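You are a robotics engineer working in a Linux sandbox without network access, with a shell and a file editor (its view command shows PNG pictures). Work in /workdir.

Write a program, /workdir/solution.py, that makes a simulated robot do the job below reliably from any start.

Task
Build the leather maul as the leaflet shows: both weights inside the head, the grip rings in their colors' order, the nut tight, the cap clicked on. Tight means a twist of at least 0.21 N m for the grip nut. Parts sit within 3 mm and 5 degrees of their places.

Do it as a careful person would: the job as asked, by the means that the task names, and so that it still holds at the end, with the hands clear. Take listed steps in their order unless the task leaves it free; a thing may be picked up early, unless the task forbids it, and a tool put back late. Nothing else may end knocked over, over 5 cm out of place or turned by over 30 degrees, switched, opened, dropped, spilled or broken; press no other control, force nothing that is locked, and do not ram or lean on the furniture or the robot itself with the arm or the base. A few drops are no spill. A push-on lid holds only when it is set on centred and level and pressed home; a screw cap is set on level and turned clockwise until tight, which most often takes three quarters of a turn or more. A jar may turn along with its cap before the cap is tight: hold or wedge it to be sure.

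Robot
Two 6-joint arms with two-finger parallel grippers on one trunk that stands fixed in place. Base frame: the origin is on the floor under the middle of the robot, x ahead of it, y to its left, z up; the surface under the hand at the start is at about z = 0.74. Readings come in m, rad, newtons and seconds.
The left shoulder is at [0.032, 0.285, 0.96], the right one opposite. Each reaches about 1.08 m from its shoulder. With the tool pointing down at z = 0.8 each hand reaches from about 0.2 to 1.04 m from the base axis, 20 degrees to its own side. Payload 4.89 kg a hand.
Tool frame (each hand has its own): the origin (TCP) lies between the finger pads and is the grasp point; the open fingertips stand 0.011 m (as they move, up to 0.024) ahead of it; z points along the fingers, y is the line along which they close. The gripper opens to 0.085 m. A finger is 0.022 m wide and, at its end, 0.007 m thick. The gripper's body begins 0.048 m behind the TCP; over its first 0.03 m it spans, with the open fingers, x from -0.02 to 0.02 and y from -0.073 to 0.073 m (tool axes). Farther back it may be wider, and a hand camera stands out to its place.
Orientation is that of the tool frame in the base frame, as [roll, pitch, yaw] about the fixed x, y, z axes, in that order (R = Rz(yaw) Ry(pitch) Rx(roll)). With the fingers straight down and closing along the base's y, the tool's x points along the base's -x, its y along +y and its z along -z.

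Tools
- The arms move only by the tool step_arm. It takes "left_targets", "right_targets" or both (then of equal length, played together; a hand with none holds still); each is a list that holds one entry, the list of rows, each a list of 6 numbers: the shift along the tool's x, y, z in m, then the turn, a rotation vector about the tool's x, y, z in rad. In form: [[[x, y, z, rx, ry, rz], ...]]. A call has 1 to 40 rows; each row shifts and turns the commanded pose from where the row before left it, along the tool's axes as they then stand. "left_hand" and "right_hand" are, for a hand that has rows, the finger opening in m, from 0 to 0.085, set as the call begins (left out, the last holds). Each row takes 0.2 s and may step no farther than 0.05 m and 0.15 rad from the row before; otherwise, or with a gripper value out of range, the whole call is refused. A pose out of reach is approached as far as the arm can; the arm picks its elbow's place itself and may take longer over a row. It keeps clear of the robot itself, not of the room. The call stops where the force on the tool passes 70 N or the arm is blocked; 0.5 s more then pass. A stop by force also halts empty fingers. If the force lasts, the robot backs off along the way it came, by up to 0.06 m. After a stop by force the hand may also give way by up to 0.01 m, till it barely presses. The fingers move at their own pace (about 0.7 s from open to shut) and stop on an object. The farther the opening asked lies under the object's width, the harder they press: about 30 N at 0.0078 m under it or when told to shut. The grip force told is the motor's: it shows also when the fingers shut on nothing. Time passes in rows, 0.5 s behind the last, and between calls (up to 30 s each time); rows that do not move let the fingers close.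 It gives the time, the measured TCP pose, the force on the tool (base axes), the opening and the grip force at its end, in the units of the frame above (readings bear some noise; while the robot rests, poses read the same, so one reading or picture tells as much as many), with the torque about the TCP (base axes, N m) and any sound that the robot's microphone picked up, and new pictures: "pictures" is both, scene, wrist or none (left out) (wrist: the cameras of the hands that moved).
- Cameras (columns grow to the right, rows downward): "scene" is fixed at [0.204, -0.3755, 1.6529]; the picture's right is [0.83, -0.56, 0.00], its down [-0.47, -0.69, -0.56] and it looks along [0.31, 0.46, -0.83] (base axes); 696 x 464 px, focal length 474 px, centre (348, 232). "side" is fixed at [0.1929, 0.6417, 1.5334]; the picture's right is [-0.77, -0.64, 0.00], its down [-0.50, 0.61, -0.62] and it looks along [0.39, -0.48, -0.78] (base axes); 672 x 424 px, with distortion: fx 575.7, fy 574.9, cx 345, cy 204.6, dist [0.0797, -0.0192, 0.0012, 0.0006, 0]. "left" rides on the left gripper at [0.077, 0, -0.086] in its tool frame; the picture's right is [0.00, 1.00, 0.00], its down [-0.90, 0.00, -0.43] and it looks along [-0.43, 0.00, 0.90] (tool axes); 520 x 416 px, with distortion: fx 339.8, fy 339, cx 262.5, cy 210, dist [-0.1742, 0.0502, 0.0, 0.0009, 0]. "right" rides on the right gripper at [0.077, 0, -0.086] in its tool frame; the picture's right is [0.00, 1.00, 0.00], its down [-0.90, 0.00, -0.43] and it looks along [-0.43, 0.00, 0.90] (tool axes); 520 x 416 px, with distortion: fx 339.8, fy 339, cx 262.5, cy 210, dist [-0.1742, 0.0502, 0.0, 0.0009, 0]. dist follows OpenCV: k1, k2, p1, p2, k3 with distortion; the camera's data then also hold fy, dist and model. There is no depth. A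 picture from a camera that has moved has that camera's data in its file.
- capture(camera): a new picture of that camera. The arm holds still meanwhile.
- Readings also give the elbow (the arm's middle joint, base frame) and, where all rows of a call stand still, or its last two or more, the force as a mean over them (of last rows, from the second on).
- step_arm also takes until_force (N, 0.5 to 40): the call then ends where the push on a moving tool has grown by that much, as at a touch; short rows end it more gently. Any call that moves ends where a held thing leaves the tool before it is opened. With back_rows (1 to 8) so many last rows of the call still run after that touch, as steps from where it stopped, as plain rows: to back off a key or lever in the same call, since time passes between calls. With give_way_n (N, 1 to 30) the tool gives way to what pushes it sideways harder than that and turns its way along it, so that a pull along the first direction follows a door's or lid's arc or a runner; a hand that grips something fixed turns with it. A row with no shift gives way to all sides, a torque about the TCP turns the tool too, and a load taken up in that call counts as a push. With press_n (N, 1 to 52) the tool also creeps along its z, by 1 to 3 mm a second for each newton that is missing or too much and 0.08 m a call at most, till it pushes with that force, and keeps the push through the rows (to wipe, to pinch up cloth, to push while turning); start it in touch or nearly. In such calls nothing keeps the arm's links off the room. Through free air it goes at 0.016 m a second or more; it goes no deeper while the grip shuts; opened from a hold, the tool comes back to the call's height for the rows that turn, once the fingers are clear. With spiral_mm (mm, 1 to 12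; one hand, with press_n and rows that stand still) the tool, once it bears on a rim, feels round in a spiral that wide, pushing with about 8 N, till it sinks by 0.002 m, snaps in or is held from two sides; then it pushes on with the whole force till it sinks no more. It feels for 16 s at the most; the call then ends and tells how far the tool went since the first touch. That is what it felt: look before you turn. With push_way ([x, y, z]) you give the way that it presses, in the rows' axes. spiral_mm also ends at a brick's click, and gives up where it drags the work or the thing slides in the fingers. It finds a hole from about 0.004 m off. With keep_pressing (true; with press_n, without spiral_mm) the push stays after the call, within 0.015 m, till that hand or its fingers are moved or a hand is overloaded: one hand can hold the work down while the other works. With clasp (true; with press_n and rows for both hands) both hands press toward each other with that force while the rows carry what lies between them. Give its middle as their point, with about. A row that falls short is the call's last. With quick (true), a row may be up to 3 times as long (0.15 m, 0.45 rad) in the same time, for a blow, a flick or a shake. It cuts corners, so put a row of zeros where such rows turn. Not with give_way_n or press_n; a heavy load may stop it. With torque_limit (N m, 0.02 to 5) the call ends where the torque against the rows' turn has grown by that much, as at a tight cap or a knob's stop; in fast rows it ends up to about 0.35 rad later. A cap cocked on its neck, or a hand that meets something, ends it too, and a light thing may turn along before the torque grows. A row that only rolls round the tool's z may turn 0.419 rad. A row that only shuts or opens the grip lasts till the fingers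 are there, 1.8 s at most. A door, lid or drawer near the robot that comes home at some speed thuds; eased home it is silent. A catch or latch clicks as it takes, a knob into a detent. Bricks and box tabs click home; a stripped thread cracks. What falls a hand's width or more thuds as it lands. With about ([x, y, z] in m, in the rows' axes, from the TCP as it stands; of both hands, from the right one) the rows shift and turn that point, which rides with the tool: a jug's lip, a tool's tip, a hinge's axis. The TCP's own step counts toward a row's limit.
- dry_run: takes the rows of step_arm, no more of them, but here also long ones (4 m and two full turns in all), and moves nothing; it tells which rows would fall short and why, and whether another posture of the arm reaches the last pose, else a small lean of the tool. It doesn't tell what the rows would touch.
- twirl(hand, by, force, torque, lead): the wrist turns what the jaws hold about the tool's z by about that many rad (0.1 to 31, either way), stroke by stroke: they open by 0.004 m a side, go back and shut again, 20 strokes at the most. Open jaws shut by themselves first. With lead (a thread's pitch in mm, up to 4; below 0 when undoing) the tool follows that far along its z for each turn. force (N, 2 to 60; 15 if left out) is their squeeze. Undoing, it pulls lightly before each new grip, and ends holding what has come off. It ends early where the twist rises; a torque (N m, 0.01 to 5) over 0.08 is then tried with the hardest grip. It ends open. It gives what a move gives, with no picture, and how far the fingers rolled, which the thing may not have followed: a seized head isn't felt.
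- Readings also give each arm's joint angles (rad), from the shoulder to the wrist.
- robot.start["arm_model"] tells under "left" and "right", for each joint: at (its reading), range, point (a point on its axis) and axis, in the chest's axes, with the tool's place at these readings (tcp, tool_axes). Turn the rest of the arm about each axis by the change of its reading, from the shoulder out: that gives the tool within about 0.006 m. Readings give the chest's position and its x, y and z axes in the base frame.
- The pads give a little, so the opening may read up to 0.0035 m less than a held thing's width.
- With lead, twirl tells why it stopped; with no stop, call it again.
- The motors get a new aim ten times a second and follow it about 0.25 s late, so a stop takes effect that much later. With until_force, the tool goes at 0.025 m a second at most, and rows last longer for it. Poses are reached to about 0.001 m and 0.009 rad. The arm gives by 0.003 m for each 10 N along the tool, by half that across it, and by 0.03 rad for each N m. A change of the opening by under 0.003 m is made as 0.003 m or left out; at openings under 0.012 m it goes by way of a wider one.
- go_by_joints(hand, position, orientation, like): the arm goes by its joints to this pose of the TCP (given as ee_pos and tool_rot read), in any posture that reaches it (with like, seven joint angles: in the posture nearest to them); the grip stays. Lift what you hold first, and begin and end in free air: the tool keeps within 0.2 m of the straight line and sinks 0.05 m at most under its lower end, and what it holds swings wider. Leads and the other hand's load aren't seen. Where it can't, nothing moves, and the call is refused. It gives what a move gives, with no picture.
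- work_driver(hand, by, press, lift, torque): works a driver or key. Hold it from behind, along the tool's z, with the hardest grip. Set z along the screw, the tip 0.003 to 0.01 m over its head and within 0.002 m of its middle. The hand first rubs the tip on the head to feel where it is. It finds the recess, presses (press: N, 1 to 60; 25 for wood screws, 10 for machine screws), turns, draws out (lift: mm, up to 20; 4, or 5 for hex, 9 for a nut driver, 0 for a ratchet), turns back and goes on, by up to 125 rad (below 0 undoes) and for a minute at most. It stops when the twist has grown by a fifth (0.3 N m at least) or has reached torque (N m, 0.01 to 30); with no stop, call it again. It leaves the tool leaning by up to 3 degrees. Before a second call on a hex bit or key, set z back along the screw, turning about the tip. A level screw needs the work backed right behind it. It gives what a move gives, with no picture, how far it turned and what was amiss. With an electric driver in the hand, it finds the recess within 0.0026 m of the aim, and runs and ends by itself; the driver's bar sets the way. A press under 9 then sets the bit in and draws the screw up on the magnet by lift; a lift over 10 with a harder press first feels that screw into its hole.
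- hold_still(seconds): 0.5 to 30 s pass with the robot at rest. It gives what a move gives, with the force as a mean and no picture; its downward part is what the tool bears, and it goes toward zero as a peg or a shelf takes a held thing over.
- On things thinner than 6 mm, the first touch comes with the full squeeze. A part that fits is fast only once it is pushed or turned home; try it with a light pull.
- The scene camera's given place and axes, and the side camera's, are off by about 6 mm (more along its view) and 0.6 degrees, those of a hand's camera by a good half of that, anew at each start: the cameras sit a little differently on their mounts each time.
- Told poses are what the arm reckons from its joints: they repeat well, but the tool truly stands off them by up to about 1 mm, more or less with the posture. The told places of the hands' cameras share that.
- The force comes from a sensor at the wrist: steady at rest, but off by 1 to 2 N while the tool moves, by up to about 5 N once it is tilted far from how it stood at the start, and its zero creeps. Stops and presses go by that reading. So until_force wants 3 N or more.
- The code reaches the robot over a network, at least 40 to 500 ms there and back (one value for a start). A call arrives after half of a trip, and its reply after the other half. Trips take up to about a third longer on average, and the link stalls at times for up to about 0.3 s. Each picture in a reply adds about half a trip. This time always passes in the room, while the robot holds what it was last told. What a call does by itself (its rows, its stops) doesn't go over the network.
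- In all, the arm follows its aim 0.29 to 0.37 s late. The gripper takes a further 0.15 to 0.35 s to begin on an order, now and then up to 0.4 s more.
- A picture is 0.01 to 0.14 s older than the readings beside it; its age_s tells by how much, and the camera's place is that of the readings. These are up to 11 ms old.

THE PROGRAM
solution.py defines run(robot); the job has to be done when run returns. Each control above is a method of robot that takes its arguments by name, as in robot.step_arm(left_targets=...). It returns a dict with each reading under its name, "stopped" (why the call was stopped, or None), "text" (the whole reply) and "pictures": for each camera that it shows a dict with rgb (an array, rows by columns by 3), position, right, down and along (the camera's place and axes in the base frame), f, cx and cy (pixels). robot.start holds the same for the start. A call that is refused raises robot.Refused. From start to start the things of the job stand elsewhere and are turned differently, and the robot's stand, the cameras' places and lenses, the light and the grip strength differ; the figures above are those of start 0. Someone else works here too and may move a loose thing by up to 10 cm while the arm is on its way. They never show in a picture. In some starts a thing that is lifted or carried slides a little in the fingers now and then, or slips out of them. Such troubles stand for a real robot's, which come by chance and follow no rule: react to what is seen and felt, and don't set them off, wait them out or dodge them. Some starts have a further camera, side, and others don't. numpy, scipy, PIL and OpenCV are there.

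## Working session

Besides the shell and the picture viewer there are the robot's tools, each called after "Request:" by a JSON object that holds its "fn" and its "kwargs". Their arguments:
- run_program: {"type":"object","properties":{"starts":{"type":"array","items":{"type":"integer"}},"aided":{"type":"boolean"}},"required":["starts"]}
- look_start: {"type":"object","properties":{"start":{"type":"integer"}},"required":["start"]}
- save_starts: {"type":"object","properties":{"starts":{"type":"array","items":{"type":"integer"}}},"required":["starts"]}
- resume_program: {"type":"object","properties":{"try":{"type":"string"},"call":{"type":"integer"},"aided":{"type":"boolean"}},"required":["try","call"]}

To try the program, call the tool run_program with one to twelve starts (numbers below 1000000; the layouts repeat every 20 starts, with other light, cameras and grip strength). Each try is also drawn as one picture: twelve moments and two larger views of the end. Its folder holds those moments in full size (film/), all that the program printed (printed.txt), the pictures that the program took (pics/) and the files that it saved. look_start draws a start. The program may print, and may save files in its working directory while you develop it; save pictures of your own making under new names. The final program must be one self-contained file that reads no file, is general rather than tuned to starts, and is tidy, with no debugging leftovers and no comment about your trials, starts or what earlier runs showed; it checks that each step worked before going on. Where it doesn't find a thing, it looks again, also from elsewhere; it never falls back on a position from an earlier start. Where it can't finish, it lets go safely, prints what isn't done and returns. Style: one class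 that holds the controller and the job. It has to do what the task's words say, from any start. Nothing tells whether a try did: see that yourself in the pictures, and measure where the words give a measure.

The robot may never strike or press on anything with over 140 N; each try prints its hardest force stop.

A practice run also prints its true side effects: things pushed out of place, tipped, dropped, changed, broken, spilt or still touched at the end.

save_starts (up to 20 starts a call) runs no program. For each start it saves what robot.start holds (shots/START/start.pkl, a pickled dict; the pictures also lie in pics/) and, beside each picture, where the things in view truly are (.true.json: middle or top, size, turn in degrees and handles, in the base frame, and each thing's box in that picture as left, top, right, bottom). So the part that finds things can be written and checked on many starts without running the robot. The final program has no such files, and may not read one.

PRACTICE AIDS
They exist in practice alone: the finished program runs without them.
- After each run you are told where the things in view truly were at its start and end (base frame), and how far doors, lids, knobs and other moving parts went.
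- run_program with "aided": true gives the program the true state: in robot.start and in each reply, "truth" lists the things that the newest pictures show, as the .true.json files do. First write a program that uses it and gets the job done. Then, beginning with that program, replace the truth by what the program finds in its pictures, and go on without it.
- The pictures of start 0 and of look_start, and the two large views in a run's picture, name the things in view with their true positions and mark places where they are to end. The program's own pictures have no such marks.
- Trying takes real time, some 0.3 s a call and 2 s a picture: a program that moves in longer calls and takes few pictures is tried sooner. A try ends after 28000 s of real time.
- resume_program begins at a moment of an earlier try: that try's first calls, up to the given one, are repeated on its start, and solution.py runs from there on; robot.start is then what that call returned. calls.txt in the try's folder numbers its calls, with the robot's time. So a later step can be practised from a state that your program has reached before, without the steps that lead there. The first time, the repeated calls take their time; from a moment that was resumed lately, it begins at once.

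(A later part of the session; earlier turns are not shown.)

```bash
cd /workdir; cat dev/aided1.py; echo ------; cat dev/aided2.py; echo ------; cat dev/fake.py; echo -----; cat tmp/f.py; echo -----; cat dev/cam.py; echo ----; cat dev/mont.py
```

```text
    def __init__(self, robot):
        self.robot = robot; self.state = robot.start
        self.yaw = {h: 0.0 for h in HANDS}
        self.stack = []; self.parts = []; self.core = None
        self.logf = open('log.txt','w')
        self.board = SimpleNamespace(top=0.752, centre=np.array([0.8,0]), axes=np.eye(2), half=np.array([0.3,0.6]))

    def on_rod(self, h):
        return self.core.centre + (h - SHAPES['core'][1] / 2) * self.core.axis

    def seat(self, index):
        """Height of a part's underside over the underside of the foot."""
        below = [kind for kind in ORDER[:index] if kind != "weight" or index < 2]
        return SHAPES["core"][1] + sum(SHAPES[kind][1] for kind in below)

    def stack_parts(self):
        return [SimpleNamespace(kind=kind, axis=self.core.axis, centre=self.on_rod(self.seat(i) + SHAPES[kind][1] / 2))
                for i, kind in enumerate(self.stack)]

    def log(self,*a):
        print(*a,file=self.logf,flush=True)
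    def note(self,tag,hand):
        s=self.state
        extra=[l for l in s['text'].split('\n') if not l.startswith(('left_','right_','chest','time','left joints','right joints','stops so'))]
        self.log(f"{s['time']:.1f}",tag,hand,np.round(self.pose(hand),4),'F',s[hand+'_force'],'T',s[hand+'_wrist_torque'],'op',s[hand+'_opening'],s[hand+'_finger_force'],' | '.join(extra)[:300])
    def shot(self,hand,tag):
        import json
        r=self.robot.capture(camera=hand); self.state={**self.state,'pictures':r['pictures'],'truth':r['truth']}
        if not self.shots: self.log('capture keys',list(r),r['text'])
        self.shots.append(dict(tag=tag,hand=hand,time=self.state['time'],pos=self.state[hand+'_ee_pos'],rot=self.state[hand+'_tool_rot'],opening=self.opening(hand),truth=self.state.get('truth'),cam={k:(v.tolist() if hasattr(v,'tolist') else v) for k,v in self.state['pictures'][hand].items() if k!='rgb'},n=len(self.stack)))
        cv2.imwrite(f'shot{len(self.shots)-1:03d}.png',self.state['pictures'][hand]['rgb'][...,::-1])
        json.dump(self.shots,open('shots.json','w'))
        return self.state.get('truth')
    def kind(self,name):
        return {'maul core':'core','maul weight':'weight','maul head':'head','brass collar':'collar','pommel disc':'pommel','grip nut':'nut','end cap':'cap'}.get(name,name.replace(' grip',''))
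    def update(self,truth):
        for t in truth:
            k=self.kind(t['name']); c=np.array(t['centre'])
            if k=='core':
                self.core=SimpleNamespace(kind=k,centre=np.r_[c[:2],0.756],axis=UP.copy()); continue
        for k in SHAPES:
            ts=[t for t in truth if self.kind(t['name'])==k and np.linalg.norm(np.array(t['centre'][:2])-self.core.centre[:2])>0.01 and t['centre'][2]<0.8]
            ps=[p for p in self.parts if p.kind==k]
            if ts and ps:
                D=cdist([t['centre'] for t in ts],[p.centre for p in ps])
                for i,j in zip(*linear_sum_assignment(D)):
                    if D[i,j]>0.003: self.log('MOVED',k,ps[j].centre,'->',ts[i]['centre'],'tilt',ts[i]['tilt'])
                    ps[j].centre=np.array(ts[i]['centre']); ps[j].tilt=ts[i]['tilt']

    def grasp_pose(self,part,yaw,lean):
        radius,height,_=SHAPES[part.kind]
        tip=self.reach(2*radius)
        g=np.array([0,0,tip-0.008])
        corner=0.008*np.cos(lean)+0.011*abs(np.sin(lean))
        z=part.centre[2]-height/2+corner+max(0.002,height-0.027)
        pose=np.array([0,0,0,yaw,lean],float)
        pose[:3]=np.r_[part.centre[:2],z]-self.axes(pose)@g
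        return pose

    def plan_pick(self,part):
        obst=self.obstacles(part); op=2*SHAPES[part.kind][0]+0.014
        leans={'weight':[(53,0),(0,1)],'head':[(53,0),(0,1)],'nut':[(0,0)],'cap':[(0,0)]}.get(part.kind,[(0,0),(15,.6),(-15,.6)])
        opts=[]
        for lean,pen in leans:
            for yaw in np.radians(np.arange(-180,181,15)):
                pose=self.grasp_pose(part,yaw,np.radians(lean))
                gap=min(self.gap('left',self.shifted(pose,UP*d),op,obst) for d in (0,0.03,0.07,0.12))
                if gap<MIN_GAP: continue
                for hand in HANDS:
                    opts.append((pen-60*min(gap,0.016)+0.1*abs(yaw-self.yaw[hand]*0.5)-0.5*SIDE[hand]*part.centre[1]+0.1*(hand!=self.active),hand,pose,gap))
        opts.sort(key=lambda o:o[0])
        for c,hand,pose,gap in opts:
            r=self.route(hand,pose,op,obst)
            if r: return hand,pose,op,r[0],gap
        raise Trouble('no grasp '+part.kind)

    def plan_put(self,hand,kind,centre,lean,depth):
        obst=self.obstacles(); op=2*SHAPES[kind][0]; H=SHAPES[kind][1]
        opts=[]
        for yaw in sorted(np.radians(np.arange(-180,181,15)),key=lambda y:abs(y-self.yaw[hand]*(1 if lean>0.5 else 0.3))):
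            pose=np.array([0,0,0,yaw,lean],float)
            pose[:3]=self.on_rod(CORE_LENGTH+0.012+H/2)-self.axes(pose)@centre
            end=self.shifted(pose,-UP*(0.012+depth))
            look=self.shifted(pose,UP*0.02+(0.15*np.array([np.cos(yaw),np.sin(yaw),0]) if lean>0.5 else 0))
            if self.gap(hand,end,op+0.012,obst)<0.002: continue
            r=self.route(hand,look,op,obst,drop=max(0,H-0.025))
            if r and self.way_gap(hand,[pose,end],op,obst,start=(look,r[1]))[0]>0.002: return r[0],pose
        raise Trouble('no put '+kind)

    def build(self,upto=14):
        self.shots=[]; self.active='left'
        truth=self.robot.start['truth']
        self.parts=[SimpleNamespace(kind=self.kind(t['name']),centre=np.array(t['centre']),axis=UP.copy(),tilt=t['tilt']) for t in truth if t['name']!='maul core']
        self.update(truth)
        x=max(p.centre[0] for p in self.parts); self.board.centre=np.array([x+0.04-0.3,0]); 
        self.park('right')
        for hand in HANDS:
            s=SIDE[hand]
            for p,y in (([0.68,0.12,1.05],-80),([0.66,0.28,1.05],0),([0.68,0.30,1.05],80)):
                self.move(hand,[np.array([p[0],s*p[1],p[2],s*np.radians(y),np.radians(15)])]); self.update(self.shot(hand,'survey'))
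            self.park(hand)
        for i,kind in enumerate(ORDER[:upto]):
            for attempt in range(3):
                if self.one(i,kind): break
            else: raise Trouble('failed '+kind)

    def one(self,i,kind):
        part=[p for p in self.parts if p.kind==kind][0]
        if part.tilt>5: raise Trouble('tilted '+kind)
        self.log('=====',kind)
        R,H,_=SHAPES[kind]
        if self.active!=('left' if part.centre[1]>0 else 'right'): self.park(self.active)
        hand,pose,op,way,gap=self.plan_pick(part)
        if hand!=self.active: self.park(self.active)
        self.active=hand
        self.log('gap',round(gap,4))
        way[-1]=self.shifted(pose,UP*0.06)
        self.move(hand,way,op); self.note('over',hand)
        old=part.centre.copy(); self.update(self.shot(hand,'near '+kind))
        if np.linalg.norm(old-part.centre)>0.004: return False
        self.move(hand,[self.shifted(pose,UP*0.022)]); 
        if self.move(hand,[pose],step=0.005,until_force=8): self.note('BLOCKED',hand); self.move(hand,[way[-1]]); return False
        self.set_opening(hand,0); self.note('grip',hand)
        p,A=self.tool(hand); centre=A.T@(part.centre-p); centre[1]=0
        self.parts=[q for q in self.parts if q is not part]
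        lean=pose[4]
        seat=CORE_LENGTH-self.seat(i)
        depth=min(seat,0.044+centre[2]+H/2) if lean<0.5 else seat
        way,top=self.plan_put(hand,kind,centre,lean,depth)
        stop=self.move(hand,way); self.note('carried',hand)
        truth=self.shot(hand,'held '+kind)
        p,A=self.tool(hand)
        for t in truth:
            if self.kind(t['name'])==kind and t['centre'][2]>0.85 and np.linalg.norm(t['centre']-p)<0.05:
                now=A.T@(np.array(t['centre'])-p); self.log('in hand',np.round(centre*1000,1),'now',np.round(now*1000,1),'tilt',t['tilt'])
                if np.linalg.norm(now-centre)>0.002: centre=now
        if stop:
            self.log('LOST'); self.parts.insert(0,part)
            self.move(hand,[np.r_[self.pose(hand)[:2],1.05,self.pose(hand)[3],0]],0.085); self.update(self.shot(hand,'lost '+kind))
            self.state['truth']=self.robot.capture(camera='scene')['truth']; self.update(self.state['truth']); self.log([t for t in self.state['truth'] if self.kind(t['name'])==kind])
            return False
        self.update(truth)
        top[:3]=self.on_rod(CORE_LENGTH+0.012+H/2)-self.axes(top)@centre
        self.move(hand,[self.shifted(top,UP*0.02),self.shifted(top,-UP*0.006)],step=0.03); self.note('tip',hand)
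        stop=self.move(hand,[self.shifted(top,-UP*(0.012+min(depth,0.05)))],step=0.005,until_force=4); self.note('on',hand)
        if not stop and depth>0.05:
            if depth>0.075: self.move(hand,[self.shifted(top,-UP*(0.012+depth-0.015))],step=0.015); self.note('down',hand)
            stop=self.move(hand,[self.shifted(top,-UP*(0.012+depth-0.001))],step=0.005,until_force=4); self.note('end',hand)
        self.log('short by',round((self.pose(hand)[2]-(top[2]-0.012-depth))*1000,1))
        self.set_opening(hand,2*R+0.012); self.note('open',hand)
        self.stack.append(kind)
        here=self.pose(hand)
        self.move(hand,[self.at_height(here,self.safe_height())]); self.note('up',hand)
        truth=self.shot(hand,'after '+kind); self.update(truth)
        self.log([(t['centre'],t['tilt']) for t in truth if self.kind(t['name']) in (kind,'core')],'seat',round(0.752+self.seat(i)+H/2,4))
        return True

def run(robot):
    m=MaulBuilder(robot)
    try: m.build()
    except Trouble as e: print(e)
    except Exception:
        import traceback; m.log(traceback.format_exc()); print('CRASH')
------

def run(robot):
    import pickle,traceback
    if 'arm_model' not in robot.start: robot.start['arm_model']=pickle.load(open('/workdir/shots/1/start.pkl','rb'))['arm_model']
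    m=MaulBuilder(robot); m.shots=[]; m.active='left'
    try: exp(m)
    except Exception: m.log(traceback.format_exc()); print('CRASH')
def exp(m):
    m.stack=list(ORDER[:13]); m.core=SimpleNamespace(kind='core',centre=np.array([0.511,0.0517,0.756]),axis=UP.copy())
    cap=SimpleNamespace(kind='cap',centre=np.array([0.744,0.01,0.76]),axis=UP.copy(),tilt=0); m.parts=[cap]
    def tr(tag,names=('nut','core','head','pommel','cap')):
        t=m.robot.capture(camera='scene')['truth']
        m.log(tag,[(m.kind(x['name']),x['centre'],x['yaw'],x['tilt']) for x in t if m.kind(x['name']) in names])
    m.park('left')
    lean=np.radians(58); yaw=np.radians(-110)
    pose=m.grasp_pose(m.core,yaw,lean); pose[2]-=0.0003
    back=0.06*np.array([np.cos(yaw),np.sin(yaw),0.3])
    pre=m.shifted(pose,back)
    m.log('gap',m.gap('right',pose,0.072,m.obstacles()),m.way_gap('right',[m.at_height(pre,1.03),pre,pose],0.072,m.obstacles()))
    m.move('right',[m.at_height(pre,1.03),pre],0.072); m.note('pre','right')
    m.move('right',[pose],step=0.005,until_force=6); m.note('at','right')
    m.set_opening('right',0.0); m.note('hold','right')
    m.shot('right','hold'); tr('held')
    top=np.array([0.511,0.0517,0.9555+0.0237+0.003,0,0])
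    m.move('left',[m.at_height(top,1.05),top],0.04); m.note('nut','left'); m.shot('left','nut')

    import time
    def roll(hand,by,step=0.41,opening=None,wait=0,rest=0,**kw):
        n=int(np.ceil(abs(by)/step))
        return m.command(hand,[np.zeros(6)]*wait+[[0,0,0,0,0,by/n]]*n+[np.zeros(6)]*rest,opening,**kw)
    def room(hand):
        q=m.joints(hand); _,d,_,A=m.chain(hand,q); s=np.sign(d[6]@A[:,2]); return 2.9-s*q[6], 2.9+s*q[6]
    total=0; 
    for k in range(8):
        roll('left',-room('left')[1],opening=0.036,wait=1); m.note('back','left')
        p,A=m.tool('left'); goal=np.r_[top[:2],top[2]-0.002-total/6.283*0.00125]
        m.command('left',[np.r_[A.T@(goal-p),0,0,0]])
        by=min(room('left')[0],34.5-total)
        st=roll('left',by,opening=0.025,wait=1,torque_limit=0.15); total+=by; m.note('turn','left')
        if k in(0,5): tr('t',('nut','core'))
        if st or total>34.4: break
    roll('left',-room('left')[1],opening=0.036,wait=1)
    st=roll('left',5.5,step=0.15,opening=0.025,wait=1,torque_limit=0.12); m.note('snug','left'); tr('t',('nut','core'))
    for k in range(9):
        roll('left',0.03,opening=0.0,rest=2); m.note('inc','left'); m.log('   right',m.state['right_wrist_torque'])
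        if k%3==2: tr('t',('nut','core'))
        if abs(m.state['left_wrist_torque'][2])>0.5: break
    m.set_opening('left',0.04); m.note('open','left')
    roll('left',room('left')[0]-2.9); m.yaw['left']=0
    m.move('left',[m.at_height(m.pose('left'),1.04)]); m.shot('left','nutdone')
    pose=m.grasp_pose(cap,0,0); pose[2]+=0.002
    m.move('left',[m.at_height(pose,1.04),m.shifted(pose,UP*0.06)],0.036); m.shot('left','near cap')
    m.move('left',[m.shifted(pose,UP*0.02)]); m.move('left',[pose],step=0.01); m.set_opening('left',0); m.note('grip','left')
    p,A=m.tool('left'); c=A.T@(cap.centre-p); c[1]=0
    top=np.array([0.511,0.0517,0.974+0.008+0.006,0,0]); top[:3]-=m.axes(top)@c
    m.move('left',[m.at_height(pose,1.04),m.at_height(top,1.04)]); m.shot('left','held cap')
    m.move('left',[top]); m.note('top','left')
    m.move('left',[m.shifted(top,-UP*0.022)],step=0.002,until_force=4); m.note('touch','left'); tr('t',('cap','nut'))
    for f in (8,16,25):
        m.command('left',np.zeros((6,6)),press_n=f); m.note('press%d'%f,'left'); tr('t',('cap','nut'))
    m.move('left',[m.shifted(m.pose('left'),UP*0.004)],step=0.001,until_force=4); m.note('pull','left')
    m.set_opening('left',0.036); m.move('left',[m.at_height(top,1.04)]); m.shot('left','capdone')
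    m.set_opening('right',0.072); m.move('right',[pre]); m.note('off','right')
------
"""kinematic stand-in for the robot, to check planning without the simulator"""
import pickle,json,glob,numpy as np
from scipy.spatial.transform import Rotation as Rot
class Fake:
    class Refused(Exception): pass
    def __init__(s,n):
        s.start=pickle.load(open(f'/workdir/shots/{n}/start.pkl','rb'))
        th={}
        for f in glob.glob(f'/workdir/shots/{n}/pics/*.true.json'):
            for t in json.load(open(f))['things']: th[(t['name'],tuple(t['centre']))]=t
        s.start['truth']=list(th.values()); s.st=dict(s.start); s.st['truth']=[]; s.m=None; s.yaw={'left':0,'right':0}
    def step_arm(s,**k):
        st=s.st=dict(s.st)
        for h in('left','right'):
            if h+'_targets' not in k: continue
            p=np.array(st[h+'_ee_pos']);R=Rot.from_euler('xyz',st[h+'_tool_rot']).as_matrix(); q=np.array(st[h+'_joint angles'])
            rows=k[h+'_targets'][0]; assert 0<len(rows)<=40
            for r in rows:
                assert np.linalg.norm(r[:3])<=0.05 and np.linalg.norm(r[3:])<=0.15,r
                p=p+R@r[:3];R=R@Rot.from_rotvec(r[3:]).as_matrix()
                q2=s.m.solve(h,np.r_[p,np.arctan2(-R[0,1],R[1,1]),np.arctan2(R[2,0],-R[2,2])],q)
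                if q2 is None: print('  fake: unreachable',h,p.round(3),q.round(2))
                else: q=q2
            st[h+'_ee_pos']=list(p);st[h+'_tool_rot']=list(Rot.from_matrix(R).as_euler('xyz'));st[h+'_joint angles']=list(q)
            if h+'_hand' in k: st[h+'_opening']=k[h+'_hand']
            st['time']+=0.2*len(rows)+0.8
        return st
    def capture(s,camera): return s.st
-----
import sys,os,time; sys.path[:0]=['/workdir','/workdir/dev']; os.chdir('/workdir/tmp')
import solution as S, fake
S.MaulBuilder.shot=lambda *a:[]
for n in map(int,sys.argv[1:]):
    r=fake.Fake(n); m=S.MaulBuilder(r); r.m=m; t=time.time()
    try: m.build(); print(n,'ok',round(r.st['time']),round(time.time()-t))
    except S.Trouble as e: print(n,e)
-----
import json,cv2,numpy as np
def load(f):
    c=json.load(open(f[:-4]+'.json'))
    for k in('position','right','down','along'): c[k]=np.array(c[k])
    c['rgb']=cv2.imread(f)[...,::-1].copy()
    return c
def KD(c):
    return np.array([[c['f'],0,c['cx']],[0,c.get('fy',c['f']),c['cy']],[0,0,1.]]),np.array(c.get('dist',[0,0,0,0,0.]),float)
def proj(c,P):
    P=np.atleast_2d(P); R=np.array([c['right'],c['down'],c['along']]); Q=(P-c['position'])@R.T
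    K,D=KD(c); x=Q[:,0]/Q[:,2];y=Q[:,1]/Q[:,2];r2=x*x+y*y
    k=1+D[0]*r2+D[1]*r2**2+D[4]*r2**3
    return np.c_[K[0,0]*(x*k+2*D[2]*x*y+D[3]*(r2+2*x*x))+K[0,2],K[1,1]*(y*k+D[2]*(r2+2*y*y)+2*D[3]*x*y)+K[1,2]]
def ortho(c,o,u,v,n,m,s):
    a,b=np.meshgrid((np.arange(n)-n//2)*s,(np.arange(m)-m//2)*s)
    P=np.array(o)+a[...,None]*np.array(u)+b[...,None]*np.array(v)
    q=proj(c,P.reshape(-1,3)).reshape(m,n,2).astype(np.float32)
    return cv2.remap(c['rgb'],q[...,0],q[...,1],cv2.INTER_CUBIC)
----
import sys,cv2,numpy as np
def mont(files,out,cols=3,scale=1.0,crop=None):
    ims=[]
    for f in files:
        im=cv2.imread(f) if isinstance(f,str) else f
        if crop: im=im[crop[1]:crop[3],crop[0]:crop[2]]
        im=cv2.resize(im,None,fx=scale,fy=scale,interpolation=cv2.INTER_CUBIC if scale>1 else cv2.INTER_AREA)
        if isinstance(f,str): cv2.putText(im,f.split('/')[-1][:-4],(3,12),0,0.4,(0,255,255),1)
        ims.append(im)
    H=max(i.shape[0] for i in ims);W=max(i.shape[1] for i in ims)
    rows=(len(ims)+cols-1)//cols
    o=np.zeros((rows*H,cols*W,3),np.uint8)
    for k,i in enumerate(ims): o[k//cols*H:k//cols*H+i.shape[0],k%cols*W:k%cols*W+i.shape[1]]=i
    cv2.imwrite(out,o)
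if __name__=='__main__':
    out,cols,scale=sys.argv[1],int(sys.argv[2]),float(sys.argv[3]); fs=sys.argv[4:]; crop=None
    if ',' in fs[0]: crop=[int(v) for v in fs[0].split(',')]; fs=fs[1:]
    mont(fs,out,cols,scale,crop)
```

```bash
cd /workdir; cat dev/p0_head.py dev/p1_motion.py dev/aided1.py > solution.py; python3 tmp/f.py 0 2 3 6 8 9 10 2>&1 | tail -20; python3 dev/mont.py tmp/a.png 3 1 runs/007_start1/shot00[0-5].png; ls runs/007_start1 | head -80; ls runs/005_start7/pics
```

```text
0 ok 315 8
2 ok 318 9
3 ok 311 10
6 no put brown ring
8 ok 315 8
9 ok 307 12
10 ok 316 6
calls.txt
film
film.png
log.txt
pics
printed.txt
shot000.png
shot001.png
shot002.png
shot003.png
shot004.png
shot005.png
shot006.png
shot007.png
shot008.png
shot009.png
shot010.png
shot011.png
shot012.png
shot013.png
shot014.png
shot015.png
shot016.png
shot017.png
shot018.png
shot019.png
shot020.png
shot021.png
shot022.png
shot023.png
shot024.png
shot025.png
shot026.png
shot027.png
shot028.png
shot029.png
shot030.png
shot031.png
shot032.png
shot033.png
shot034.png
shot035.png
shot036.png
shot037.png
shot038.png
shot039.png
shot040.png
shot041.png
shot042.png
shot043.png
shot044.png
shot045.png
shot046.png
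shot047.png
shots.json
solution.py
000_left.json
000_left.png
000_right.json
000_right.png
000_scene.json
000_scene.png
000_side.json
000_side.png
002_left.json
002_left.png
003_left.json
003_left.png
006_left.json
006_left.png
009_right.json
009_right.png
011_right.json
011_right.png
014_right.json
014_right.png
```

View /workdir/tmp/a.png

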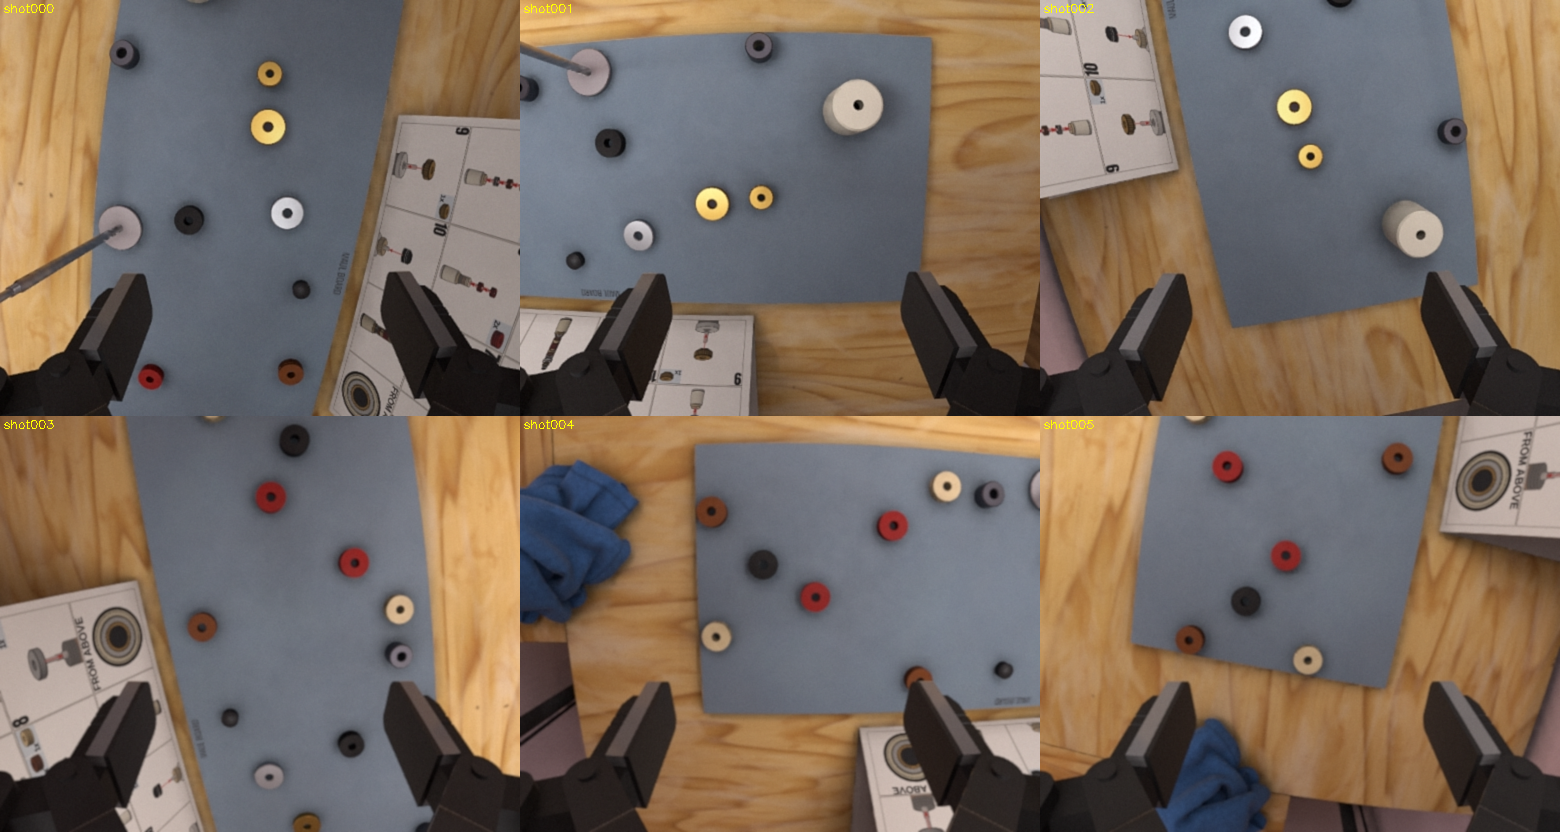

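Request:
{"fn": "run_program", "kwargs": {"starts": [0,2,3,8,9,10,11,12,13,16], "aided": true}}

```text
start 0: the program ran to its end; ended at 351 s after 202 calls; force stops 0; side effects: none; picture: runs/010_start0/film.png
truly, at the start (base frame, m): maul core middle [0.495, -0.071, 0.863], turned -81.0 degrees; maul weight middle [0.554, 0.135, 0.762], turned -6.0 degrees; maul weight middle [0.539, 0.306, 0.762], turned -35.0 degrees; maul head middle [0.542, 0.423, 0.782], turned 48.0 degrees; brass collar middle [0.585, 0.063, 0.757], turned 27.0 degrees; black grip ring middle [0.741, 0.043, 0.759], turned -74.0 degrees; brown grip ring middle [0.58, -0.229, 0.759], turned -127.0 degrees; cream grip ring middle [0.751, -0.228, 0.759], turned -105.0 degrees; red grip ring middle [0.557, 0.187, 0.759], turned 98.0 degrees; red grip ring middle [0.71, -0.149, 0.759], turned 24.0 degrees; cream grip ring middle [0.585, -0.091, 0.759], turned -90.0 degrees; brown grip ring middle [0.657, 0.073, 0.759], turned -118.0 degrees; black grip ring middle [0.578, -0.29, 0.759], turned -71.0 degrees; pommel disc middle [0.742, 0.098, 0.757], turned 88.0 degrees; grip nut middle [0.659, 0.156, 0.759], turned 160.0 degrees; end cap middle [0.594, 0.274, 0.76], turned -128.0 degrees
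truly, at the end (base frame, m): maul core middle [0.495, -0.072, 0.863], turned -81.0 degrees; maul weight middle [0.495, -0.072, 0.77], turned -81.0 degrees; maul weight middle [0.495, -0.072, 0.79], turned 23.0 degrees; maul head middle [0.495, -0.072, 0.79], turned 63.0 degrees; brass collar middle [0.495, -0.072, 0.825], turned 21.0 degrees; black grip ring middle [0.495, -0.072, 0.837], turned -39.0 degrees; brown grip ring middle [0.495, -0.072, 0.85], turned -129.0 degrees; cream grip ring middle [0.495, -0.072, 0.863], turned -103.0 degrees; red grip ring middle [0.495, -0.072, 0.877], turned 103.0 degrees; red grip ring middle [0.495, -0.072, 0.89], turned 18.0 degrees; cream grip ring middle [0.495, -0.072, 0.904], turned -106.0 degrees; brown grip ring middle [0.728, 0.029, 0.759], turned -120.0 degrees; black grip ring middle [0.495, -0.072, 0.917], turned -75.0 degrees; pommel disc middle [0.495, -0.072, 0.929], turned 87.0 degrees; grip nut middle [0.495, -0.072, 0.963], turned 160.0 degrees; end cap middle [0.594, 0.274, 0.76], turned -128.0 degrees

start 2: the program ran to its end; ended at 382 s after 204 calls; force stops 0; side effects: none; picture: runs/010_start2/film.png
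truly, at the start (base frame, m): maul core middle [0.63, -0.118, 0.863], turned -104.0 degrees; maul weight middle [0.565, 0.07, 0.762], turned 84.0 degrees; maul weight middle [0.587, 0.258, 0.762], turned 47.0 degrees; maul head middle [0.558, 0.367, 0.782], turned -99.0 degrees; brass collar middle [0.702, -0.103, 0.757], turned -8.0 degrees; black grip ring middle [0.732, -0.003, 0.759], turned -135.0 degrees; brown grip ring middle [0.556, -0.224, 0.759], turned 129.0 degrees; cream grip ring middle [0.733, -0.338, 0.759], turned 68.0 degrees; red grip ring middle [0.553, -0.145, 0.759], turned -105.0 degrees; red grip ring middle [0.785, -0.272, 0.759], turned -32.0 degrees; cream grip ring middle [0.57, -0.043, 0.759], turned 176.0 degrees; brown grip ring middle [0.768, 0.065, 0.759], turned -23.0 degrees; black grip ring middle [0.624, -0.263, 0.759], turned 61.0 degrees; pommel disc middle [0.796, 0.232, 0.757], turned 7.0 degrees; grip nut middle [0.686, 0.111, 0.759], turned 95.0 degrees; end cap middle [0.836, -0.065, 0.76], turned 9.0 degrees
truly, at the end (base frame, m): maul core middle [0.63, -0.117, 0.863], turned -104.0 degrees; maul weight middle [0.63, -0.118, 0.77], turned 143.0 degrees; maul weight middle [0.63, -0.117, 0.79], turned 92.0 degrees; maul head middle [0.63, -0.117, 0.79], turned -70.0 degrees; brass collar middle [0.63, -0.117, 0.825], turned 14.0 degrees; black grip ring middle [0.63, -0.117, 0.837], turned -136.0 degrees; brown grip ring middle [0.63, -0.117, 0.85], turned 139.0 degrees; cream grip ring middle [0.63, -0.117, 0.863], turned 79.0 degrees; red grip ring middle [0.63, -0.117, 0.877], turned -150.0 degrees; red grip ring middle [0.63, -0.117, 0.89], turned -37.0 degrees; cream grip ring middle [0.63, -0.117, 0.904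], turned -164.0 degrees; brown grip ring middle [0.63, -0.117, 0.917], turned -22.0 degrees; black grip ring middle [0.63, -0.117, 0.931], turned 61.0 degrees; pommel disc middle [0.63, -0.117, 0.942], turned 8.0 degrees; grip nut middle [0.63, -0.117, 0.963], turned 95.0 degrees; end cap middle [0.836, -0.065, 0.76], turned 9.0 degrees

start 3: the program ran to its end; ended at 342 s after 200 calls; force stops 0; side effects: none; picture: runs/010_start3/film.png
truly, at the start (base frame, m): maul core middle [0.605, 0.075, 0.863], turned -46.0 degrees; maul weight middle [0.572, 0.181, 0.762], turned -69.0 degrees; maul weight middle [0.593, 0.262, 0.762], turned 115.0 degrees; maul head middle [0.666, 0.341, 0.782], turned 158.0 degrees; brass collar middle [0.73, 0.109, 0.757], turned -28.0 degrees; black grip ring middle [0.691, -0.02, 0.759], turned -111.0 degrees; brown grip ring middle [0.583, -0.291, 0.759], turned 100.0 degrees; cream grip ring middle [0.762, -0.255, 0.759], turned 107.0 degrees; red grip ring middle [0.607, -0.1, 0.759], turned -161.0 degrees; red grip ring middle [0.783, -0.326, 0.759], turned -91.0 degrees; cream grip ring middle [0.603, -0.01, 0.759], turned 179.0 degrees; brown grip ring middle [0.707, 0.04, 0.759], turned -73.0 degrees; black grip ring middle [0.593, -0.2, 0.759], turned 12.0 degrees; pommel disc middle [0.71, 0.255, 0.757], turned -90.0 degrees; grip nut middle [0.816, 0.17, 0.759], turned 59.0 degrees; end cap middle [0.82, 0.253, 0.76], turned -153.0 degrees
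truly, at the end (base frame, m): maul core middle [0.605, 0.075, 0.863], turned -46.0 degrees; maul weight middle [0.605, 0.075, 0.77], turned -9.0 degrees; maul weight middle [0.605, 0.075, 0.79], turned 41.0 degrees; maul head middle [0.605, 0.075, 0.79], turned 98.0 degrees; brass collar middle [0.605, 0.075, 0.825], turned 19.0 degrees; black grip ring middle [0.758, 0.017, 0.759], turned -108.0 degrees; brown grip ring middle [0.605, 0.075, 0.837], turned 109.0 degrees; cream grip ring middle [0.605, 0.075, 0.85], turned 101.0 degrees; red grip ring middle [0.605, 0.075, 0.863], turned -169.0 degrees; red grip ring middle [0.605, 0.075, 0.877], turned -91.0 degrees; cream grip ring middle [0.605, 0.075, 0.89], turned 151.0 degrees; brown grip ring middle [0.605, 0.076, 0.904], turned -88.0 degrees; black grip ring middle [0.605, 0.076, 0.917], turned 16.0 degrees; pommel disc middle [0.605, 0.076, 0.929], turned -90.0 degrees; grip nut middle [0.605, 0.075, 0.963], turned 59.0 degrees; end cap middle [0.82, 0.253, 0.76], turned -153.0 degrees

start 8: the program ran to its end; ended at 353 s after 203 calls; force stops 0; side effects: none; picture: runs/010_start8/film.png
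truly, at the start (base frame, m): maul core middle [0.514, 0.086, 0.863], turned 104.0 degrees; maul weight middle [0.54, 0.232, 0.762], turned 36.0 degrees; maul weight middle [0.598, 0.283, 0.762], turned -172.0 degrees; maul head middle [0.541, 0.395, 0.782], turned 71.0 degrees; brass collar middle [0.777, 0.172, 0.757], turned -170.0 degrees; black grip ring middle [0.672, 0.027, 0.759], turned -20.0 degrees; brown grip ring middle [0.551, -0.157, 0.759], turned -113.0 degrees; cream grip ring middle [0.735, -0.161, 0.759], turned -68.0 degrees; red grip ring middle [0.522, 0.012, 0.759], turned 76.0 degrees; red grip ring middle [0.727, -0.293, 0.759], turned 177.0 degrees; cream grip ring middle [0.509, -0.096, 0.759], turned 84.0 degrees; brown grip ring middle [0.706, 0.14, 0.759], turned 179.0 degrees; black grip ring middle [0.515, -0.272, 0.759], turned 13.0 degrees; pommel disc middle [0.623, 0.143, 0.757], turned -99.0 degrees; grip nut middle [0.773, 0.252, 0.759], turned -159.0 degrees; end cap middle [0.759, 0.074, 0.76], turned 144.0 degrees
truly, at the end (base frame, m): maul core middle [0.512, 0.085, 0.863], turned 104.0 degrees; maul weight middle [0.512, 0.085, 0.77], turned -10.0 degrees; maul weight middle [0.512, 0.085, 0.79], turned 140.0 degrees; maul head middle [0.512, 0.085, 0.79], turned 26.0 degrees; brass collar middle [0.512, 0.085, 0.825], turned -160.0 degrees; black grip ring middle [0.512, 0.085, 0.837], turned -10.0 degrees; brown grip ring middle [0.512, 0.085, 0.85], turned -113.0 degrees; cream grip ring middle [0.512, 0.085, 0.863], turned -75.0 degrees; red grip ring middle [0.512, 0.085, 0.877], turned 105.0 degrees; red grip ring middle [0.512, 0.085, 0.89], turned 174.0 degrees; cream grip ring middle [0.512, 0.085,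 0.904], turned 80.0 degrees; brown grip ring middle [0.512, 0.085, 0.917], turned 179.0 degrees; black grip ring middle [0.512, 0.085, 0.931], turned 13.0 degrees; pommel disc middle [0.512, 0.085, 0.942], turned -100.0 degrees; grip nut middle [0.512, 0.085, 0.963], turned -161.0 degrees; end cap middle [0.759, 0.074, 0.76], turned 144.0 degrees

start 9: the program ran to its end; ended at 348 s after 212 calls; force stops 0; side effects: none; picture: runs/010_start9/film.png
truly, at the start (base frame, m): maul core middle [0.591, -0.048, 0.863], turned 134.0 degrees; maul weight middle [0.563, 0.063, 0.762], turned -37.0 degrees; maul weight middle [0.6, 0.269, 0.762], turned 6.0 degrees; maul head middle [0.619, 0.381, 0.782], turned -33.0 degrees; brass collar middle [0.719, 0.086, 0.757], turned -35.0 degrees; black grip ring middle [0.635, 0.135, 0.759], turned 111.0 degrees; brown grip ring middle [0.678, -0.284, 0.759], turned -83.0 degrees; cream grip ring middle [0.73, -0.27, 0.759], turned -176.0 degrees; red grip ring middle [0.564, 0.162, 0.759], turned 81.0 degrees; red grip ring middle [0.76, -0.325, 0.759], turned -115.0 degrees; cream grip ring middle [0.539, -0.139, 0.759], turned 144.0 degrees; brown grip ring middle [0.7, -0.036, 0.759], turned 84.0 degrees; black grip ring middle [0.662, -0.363, 0.759], turned -13.0 degrees; pommel disc middle [0.824, 0.073, 0.757], turned -113.0 degrees; grip nut middle [0.699, 0.22, 0.759], turned -19.0 degrees; end cap middle [0.823, 0.182, 0.76], turned 85.0 degrees
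truly, at the end (base frame, m): maul core middle [0.59, -0.048, 0.863], turned 134.0 degrees; maul weight middle [0.589, -0.048, 0.77], turned 7.0 degrees; maul weight middle [0.59, -0.048, 0.79], turned 58.0 degrees; maul head middle [0.59, -0.047, 0.79], turned -2.0 degrees; brass collar middle [0.59, -0.048, 0.825], turned -26.0 degrees; black grip ring middle [0.589, -0.048, 0.837], turned 102.0 degrees; brown grip ring middle [0.589, -0.048, 0.85], turned -78.0 degrees; cream grip ring middle [0.59, -0.047, 0.863], turned -158.0 degrees; red grip ring middle [0.59, -0.047, 0.877], turned 82.0 degrees; red grip ring middle [0.59, -0.047, 0.89], turned -112.0 degrees; cream grip ring middle [0.59, -0.048, 0.904], turned 134.0 degrees; brown grip ring middle [0.59, -0.048, 0.917], turned 84.0 degrees; black grip ring middle [0.59, -0.047, 0.931], turned -12.0 degrees; pommel disc middle [0.59, -0.048, 0.942], turned -112.0 degrees; grip nut middle [0.59, -0.048, 0.963], turned -17.0 degrees; end cap middle [0.823, 0.182, 0.76], turned 85.0 degrees

start 10: the program ran to its end; ended at 344 s after 200 calls; force stops 0; side effects: none; picture: runs/010_start10/film.png
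truly, at the start (base frame, m): maul core middle [0.489, 0.178, 0.863], turned 166.0 degrees; maul weight middle [0.554, -0.027, 0.762], turned 11.0 degrees; maul weight middle [0.492, 0.244, 0.762], turned -8.0 degrees; maul head middle [0.602, 0.299, 0.782], turned 25.0 degrees; brass collar middle [0.734, 0.081, 0.757], turned -55.0 degrees; black grip ring middle [0.767, -0.063, 0.759], turned 76.0 degrees; brown grip ring middle [0.528, -0.275, 0.759], turned 76.0 degrees; cream grip ring middle [0.693, -0.26, 0.759], turned -78.0 degrees; red grip ring middle [0.585, -0.075, 0.759], turned -90.0 degrees; red grip ring middle [0.755, -0.219, 0.759], turned 63.0 degrees; cream grip ring middle [0.543, -0.141, 0.759], turned 18.0 degrees; brown grip ring middle [0.663, -0.168, 0.759], turned 14.0 degrees; black grip ring middle [0.535, -0.215, 0.759], turned 5.0 degrees; pommel disc middle [0.6, 0.173, 0.757], turned 74.0 degrees; grip nut middle [0.671, 0.097, 0.759], turned -173.0 degrees; end cap middle [0.739, 0.009, 0.76], turned -151.0 degrees
truly, at the end (base frame, m): maul core middle [0.49, 0.177, 0.863], turned 166.0 degrees; maul weight middle [0.49, 0.177, 0.77], turned 26.0 degrees; maul weight middle [0.49, 0.177, 0.79], turned -9.0 degrees; maul head middle [0.49, 0.177, 0.79], turned 26.0 degrees; brass collar middle [0.49, 0.177, 0.825], turned -67.0 degrees; black grip ring middle [0.49, 0.177, 0.837], turned 71.0 degrees; brown grip ring middle [0.49, 0.177, 0.85], turned 74.0 degrees; cream grip ring middle [0.49, 0.177, 0.863], turned -72.0 degrees; red grip ring middle [0.49, 0.177, 0.877], turned -104.0 degrees; red grip ring middle [0.49, 0.177, 0.89], turned 70.0 degrees; cream grip ring middle [0.49, 0.177, 0.904], turned 15.0 degrees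; brown grip ring middle [0.49, 0.177, 0.917], turned 15.0 degrees; black grip ring middle [0.49, 0.177, 0.931], turned 6.0 degrees; pommel disc middle [0.49, 0.177, 0.942], turned 90.0 degrees; grip nut middle [0.49, 0.177, 0.963], turned -173.0 degrees; end cap middle [0.739, 0.009, 0.76], turned -151.0 degrees

start 11: the program ran to its end; ended at 151 s after 73 calls; force stops 0; side effects: maul collar is still touched; picture: runs/010_start11/film.png
truly, at the start (base frame, m): maul core middle [0.578, -0.165, 0.863], turned 18.0 degrees; maul weight middle [0.499, 0.094, 0.762], turned 90.0 degrees; maul weight middle [0.551, 0.134, 0.762], turned -173.0 degrees; maul head middle [0.529, 0.249, 0.782], turned 155.0 degrees; brass collar middle [0.753, -0.08, 0.757], turned -54.0 degrees; black grip ring middle [0.758, 0.012, 0.759], turned -72.0 degrees; brown grip ring middle [0.581, -0.434, 0.759], turned -3.0 degrees; cream grip ring middle [0.742, -0.424, 0.759], turned -8.0 degrees; red grip ring middle [0.491, -0.167, 0.759], turned 9.0 degrees; red grip ring middle [0.679, -0.315, 0.759], turned 151.0 degrees; cream grip ring middle [0.577, -0.058, 0.759], turned -92.0 degrees; brown grip ring middle [0.781, -0.151, 0.759], turned 157.0 degrees; black grip ring middle [0.491, -0.316, 0.759], turned -12.0 degrees; pommel disc middle [0.703, 0.114, 0.757], turned 64.0 degrees; grip nut middle [0.724, -0.192, 0.759], turned 5.0 degrees; end cap middle [0.702, 0.021, 0.76], turned -16.0 degrees
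truly, at the end (base frame, m): maul core middle [0.578, -0.165, 0.863], turned 18.0 degrees; maul weight middle [0.579, -0.165, 0.77], turned -1.0 degrees; maul weight middle [0.578, -0.165, 0.79], turned -106.0 degrees; maul head middle [0.578, -0.165, 0.79], turned -176.0 degrees; brass collar middle [0.753, -0.08, 0.757], turned -54.0 degrees; black grip ring middle [0.758, 0.012, 0.759], turned -72.0 degrees; brown grip ring middle [0.581, -0.434, 0.759], turned -3.0 degrees; cream grip ring middle [0.742, -0.424, 0.759], turned -8.0 degrees; red grip ring middle [0.491, -0.167, 0.759], turned 9.0 degrees; red grip ring middle [0.679, -0.315, 0.759], turned 151.0 degrees; cream grip ring middle [0.577, -0.058, 0.759], turned -92.0 degrees; brown grip ring middle [0.781, -0.151, 0.759], turned 157.0 degrees; black grip ring middle [0.491, -0.316, 0.759], turned -12.0 degrees; pommel disc middle [0.703, 0.114, 0.757], turned 64.0 degrees; grip nut middle [0.724, -0.192, 0.759], turned 5.0 degrees; end cap middle [0.702, 0.021, 0.76], turned -16.0 degrees
no put collar

start 12: the program ran to its end; ended at 374 s after 211 calls; force stops 0; side effects: none; picture: runs/010_start12/film.png
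truly, at the start (base frame, m): maul core middle [0.711, 0.061, 0.863], turned 170.0 degrees; maul weight middle [0.651, 0.196, 0.762], turned 50.0 degrees; maul weight middle [0.706, 0.233, 0.762], turned -47.0 degrees; maul head middle [0.659, 0.356, 0.782], turned -71.0 degrees; brass collar middle [0.896, 0.194, 0.757], turned 119.0 degrees; black grip ring middle [0.867, 0.019, 0.759], turned -37.0 degrees; brown grip ring middle [0.64, -0.282, 0.759], turned -41.0 degrees; cream grip ring middle [0.814, -0.341, 0.759], turned 159.0 degrees; red grip ring middle [0.706, -0.097, 0.759], turned -124.0 degrees; red grip ring middle [0.863, -0.237, 0.759], turned 115.0 degrees; cream grip ring middle [0.687, -0.16, 0.759], turned 130.0 degrees; brown grip ring middle [0.855, -0.176, 0.759], turned -29.0 degrees; black grip ring middle [0.725, -0.352, 0.759], turned 73.0 degrees; pommel disc middle [0.799, 0.018, 0.757], turned -123.0 degrees; grip nut middle [0.828, 0.23, 0.759], turned 104.0 degrees; end cap middle [0.903, 0.075, 0.76], turned -46.0 degrees
truly, at the end (base frame, m): maul core middle [0.71, 0.061, 0.863], turned 170.0 degrees; maul weight middle [0.711, 0.061, 0.77], turned 40.0 degrees; maul weight middle [0.71, 0.06, 0.79], turned -40.0 degrees; maul head middle [0.71, 0.06, 0.79], turned -116.0 degrees; brass collar middle [0.71, 0.061, 0.825], turned 140.0 degrees; black grip ring middle [0.71, 0.06, 0.837], turned 13.0 degrees; brown grip ring middle [0.71, 0.061, 0.85], turned -38.0 degrees; cream grip ring middle [0.71, 0.061, 0.863], turned 151.0 degrees; red grip ring middle [0.71, 0.061, 0.877], turned -125.0 degrees; red grip ring middle [0.71, 0.061, 0.89], turned 123.0 degrees; cream grip ring middle [0.71, 0.061, 0.904], turned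 132.0 degrees; brown grip ring middle [0.71, 0.061, 0.917], turned -29.0 degrees; black grip ring middle [0.71, 0.061, 0.931], turned 74.0 degrees; pommel disc middle [0.71, 0.061, 0.942], turned -77.0 degrees; grip nut middle [0.71, 0.061, 0.963], turned 105.0 degrees; end cap middle [0.903, 0.075, 0.76], turned -46.0 degrees

start 13: the program ran to its end; ended at 400 s after 199 calls; force stops 0; side effects: none; picture: runs/010_start13/film.png
truly, at the start (base frame, m): maul core middle [0.621, 0.032, 0.863], turned 46.0 degrees; maul weight middle [0.632, 0.118, 0.762], turned 122.0 degrees; maul weight middle [0.599, 0.24, 0.762], turned 88.0 degrees; maul head middle [0.593, 0.307, 0.782], turned 50.0 degrees; brass collar middle [0.854, -0.113, 0.757], turned 156.0 degrees; black grip ring middle [0.82, -0.035, 0.759], turned 130.0 degrees; brown grip ring middle [0.622, -0.332, 0.759], turned -133.0 degrees; cream grip ring middle [0.79, -0.328, 0.759], turned -163.0 degrees; red grip ring middle [0.662, -0.081, 0.759], turned -149.0 degrees; red grip ring middle [0.774, -0.192, 0.759], turned -73.0 degrees; cream grip ring middle [0.621, -0.139, 0.759], turned -164.0 degrees; brown grip ring middle [0.833, -0.176, 0.759], turned 80.0 degrees; black grip ring middle [0.691, -0.224, 0.759], turned -10.0 degrees; pommel disc middle [0.846, 0.241, 0.757], turned -110.0 degrees; grip nut middle [0.706, 0.022, 0.759], turned 32.0 degrees; end cap middle [0.823, 0.069, 0.76], turned 152.0 degrees
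truly, at the end (base frame, m): maul core middle [0.621, 0.032, 0.863], turned 46.0 degrees; maul weight middle [0.621, 0.033, 0.77], turned 150.0 degrees; maul weight middle [0.621, 0.032, 0.79], turned 163.0 degrees; maul head middle [0.621, 0.032, 0.79], turned 63.0 degrees; brass collar middle [0.621, 0.032, 0.825], turned 161.0 degrees; black grip ring middle [0.621, 0.032, 0.837], turned 11.0 degrees; brown grip ring middle [0.621, 0.032, 0.85], turned -155.0 degrees; cream grip ring middle [0.621, 0.032, 0.863], turned -170.0 degrees; red grip ring middle [0.621, 0.032, 0.877], turned -149.0 degrees; red grip ring middle [0.621, 0.032, 0.89], turned -76.0 degrees; cream grip ring middle [0.621, 0.032, 0.904], turned -166.0 degrees; brown grip ring middle [0.621, 0.032, 0.917], turned 80.0 degrees; black grip ring middle [0.621, 0.032, 0.931], turned -15.0 degrees; pommel disc middle [0.621, 0.032, 0.942], turned -109.0 degrees; grip nut middle [0.706, 0.022, 0.759], turned 32.0 degrees; end cap middle [0.823, 0.069, 0.76], turned 152.0 degrees
no grasp nut

start 16: the program ran to its end; ended at 358 s after 210 calls; force stops 0; side effects: none; picture: runs/010_start16/film.png
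truly, at the start (base frame, m): maul core middle [0.577, -0.091, 0.863], turned -81.0 degrees; maul weight middle [0.563, 0.064, 0.762], turned 177.0 degrees; maul weight middle [0.609, 0.096, 0.762], turned -169.0 degrees; maul head middle [0.681, 0.261, 0.782], turned 12.0 degrees; brass collar middle [0.687, 0.001, 0.757], turned -163.0 degrees; black grip ring middle [0.76, -0.081, 0.759], turned 54.0 degrees; brown grip ring middle [0.579, -0.409, 0.759], turned -163.0 degrees; cream grip ring middle [0.763, -0.395, 0.759], turned -62.0 degrees; red grip ring middle [0.591, -0.195, 0.759], turned 47.0 degrees; red grip ring middle [0.737, -0.337, 0.759], turned -114.0 degrees; cream grip ring middle [0.581, -0.304, 0.759], turned 123.0 degrees; brown grip ring middle [0.823, -0.073, 0.759], turned 107.0 degrees; black grip ring middle [0.593, -0.499, 0.759], turned 69.0 degrees; pommel disc middle [0.71, 0.105, 0.757], turned -90.0 degrees; grip nut middle [0.716, -0.173, 0.759], turned 99.0 degrees; end cap middle [0.802, 0.084, 0.76], turned -157.0 degrees
truly, at the end (base frame, m): maul core middle [0.577, -0.092, 0.863], turned -81.0 degrees; maul weight middle [0.577, -0.092, 0.77], turned 159.0 degrees; maul head middle [0.577, -0.092, 0.79], turned -61.0 degrees; brass collar middle [0.577, -0.092, 0.825], turned -128.0 degrees; black grip ring middle [0.577, -0.092, 0.837], turned 49.0 degrees; brown grip ring middle [0.577, -0.091, 0.85], turned -169.0 degrees; cream grip ring middle [0.577, -0.092, 0.863], turned -64.0 degrees; red grip ring middle [0.578, -0.092, 0.877], turned 57.0 degrees; red grip ring middle [0.578, -0.092, 0.89], turned -102.0 degrees; cream grip ring middle [0.577, -0.092, 0.904], turned 125.0 degrees; brown grip ring middle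 [0.577, -0.092, 0.917], turned 107.0 degrees; black grip ring middle [0.578, -0.092, 0.931], turned 70.0 degrees; pommel disc middle [0.577, -0.092, 0.942], turned -90.0 degrees; grip nut middle [0.577, -0.092, 0.963], turned 101.0 degrees; end cap middle [0.802, 0.084, 0.76], turned -157.0 degrees; maul board middle [0.695, -0.11, 0.746], turned -90.0 degrees
```

```bash
cd /workdir; for s in 0 2 3 8 9 10 11 12 13 16; do echo "== $s"; grep -n -E "MOVED|LOST|BLOCKED|left the tool|thud" runs/010_start$s/log.txt | cut -c1-260; done; echo; grep -h "in hand" runs/010_start*/log.txt | awk '{print}' | python3 -c "
import sys,re,numpy as np
for l in sys.stdin:
    v=list(map(float,re.findall(r'-?\d+\.?\d*',l)))
    d=np.array(v[3:6])-v[:3]
    if np.abs(d).max()>1.3 or v[6]>1.5: print(l.strip())
"
```

```text
== 0
54:128.9 open left [ 0.4949 -0.0717  0.9316 -0.0036 -0.003 ] F [-0.1, -0.4, 0.5] T [0.05, 0.0, 0.01] op 0.0526 0.1 heard: thud
== 2
54:140.8 open left [ 0.6296 -0.1182  0.9307 -0.0036  0.001 ] F [0.2, -0.6, 0.6] T [0.09, 0.04, 0.01] op 0.0519 0.1 heard: thud
== 3
== 8
== 9
48:109.1 carried left [ 0.7194  0.086   0.9684  0.2616 -0.003 ] F [0.2, 0.6, 0.5] T [-0.08, 0.03, 0.01] op 0.0 36.2 stopped in row 5 (left hand): the held thing left the tool; the commanded pose is now the measured one
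49:LOST
50:MOVED collar [0.719 0.086 0.757] -> [0.712, 0.097, 0.757] tilt 0
== 10
54:115.7 open left [0.4899 0.1781 0.9315 0.2656 0.003 ] F [0.0, -0.1, 0.5] T [0.01, -0.02, 0.0] op 0.052 0.0 heard: thud
== 11
20:71.5 carried left [ 0.5546  0.1221  0.9683 -1.3107  0.92  ] F [-0.2, 0.5, 0.6] T [-0.07, -0.09, 0.03] op 0.0 26.0 stopped in row 5 (left hand): the held thing left the tool; the commanded pose is now the measured one
21:LOST
22:MOVED weight [0.551 0.134 0.762] -> [0.533, 0.132, 0.762] tilt 0
== 12
8:MOVED weight [0.706 0.233 0.762] -> [0.781, 0.175, 0.762] tilt 0
49:116.2 carried left [ 0.8927  0.1966  1.0117 -0.7852 -0.262 ] F [0.0, 1.3, 0.4] T [-0.16, 0.03, -0.02] op 0.0004 2.3 stopped in row 6 (left hand): the held thing left the tool; the commanded pose is now the measured one
50:LOST
51:MOVED collar [0.896 0.194 0.757] -> [0.892, 0.189, 0.757] tilt 0
== 13
54:149.4 open right [ 0.6212  0.0324  0.9309 -0.0016 -0.004 ] F [-0.1, 0.6, 0.2] T [-0.1, -0.02, 0.02] op 0.0519 0.0 heard: thud
61:164.4 carried right [ 0.6215  0.0319  1.0297 -0.0016 -0.007 ] F [0.2, 0.3, -0.1] T [-0.04, 0.02, 0.0] op 0.0195 1.7 heard: thud | stopped in row 11 (right hand): the held thing left the tool; the commanded pose is now the measured one
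62:LOST
63:MOVED black ring [ 0.82  -0.035  0.759] -> [0.673, 0.015, 0.759] tilt 0
== 16
20:64.7 carried left [ 0.6156  0.0849  0.9897 -1.0514  0.916 ] F [1.1, -1.6, -0.5] T [0.2, 0.15, 0.03] op 0.0 33.0 stopped in row 6 (left hand): the held thing left the tool; the commanded pose is now the measured one
21:LOST
61:141.7 open left [ 0.5767 -0.0914  0.9314 -0.2596  0.002 ] F [0.0, -0.8, -0.1] T [0.12, 0.01, -0.01] op 0.0521 0.2 heard: thud

in hand [ 0.3  0.  17.8] now [ 0.8  0.3 16.5] tilt 0
in hand [-0.9  0.  19.3] now [-0.9  0.  21.9] tilt 0
in hand [-0.2  0.  18.2] now [-0.3 -0.1 15.5] tilt 1
in hand [-0.3  0.  18.1] now [-0.5 -0.4 14.7] tilt 0
in hand [-0.   0.  18.3] now [ 0.7  0.1 16.9] tilt 0
```

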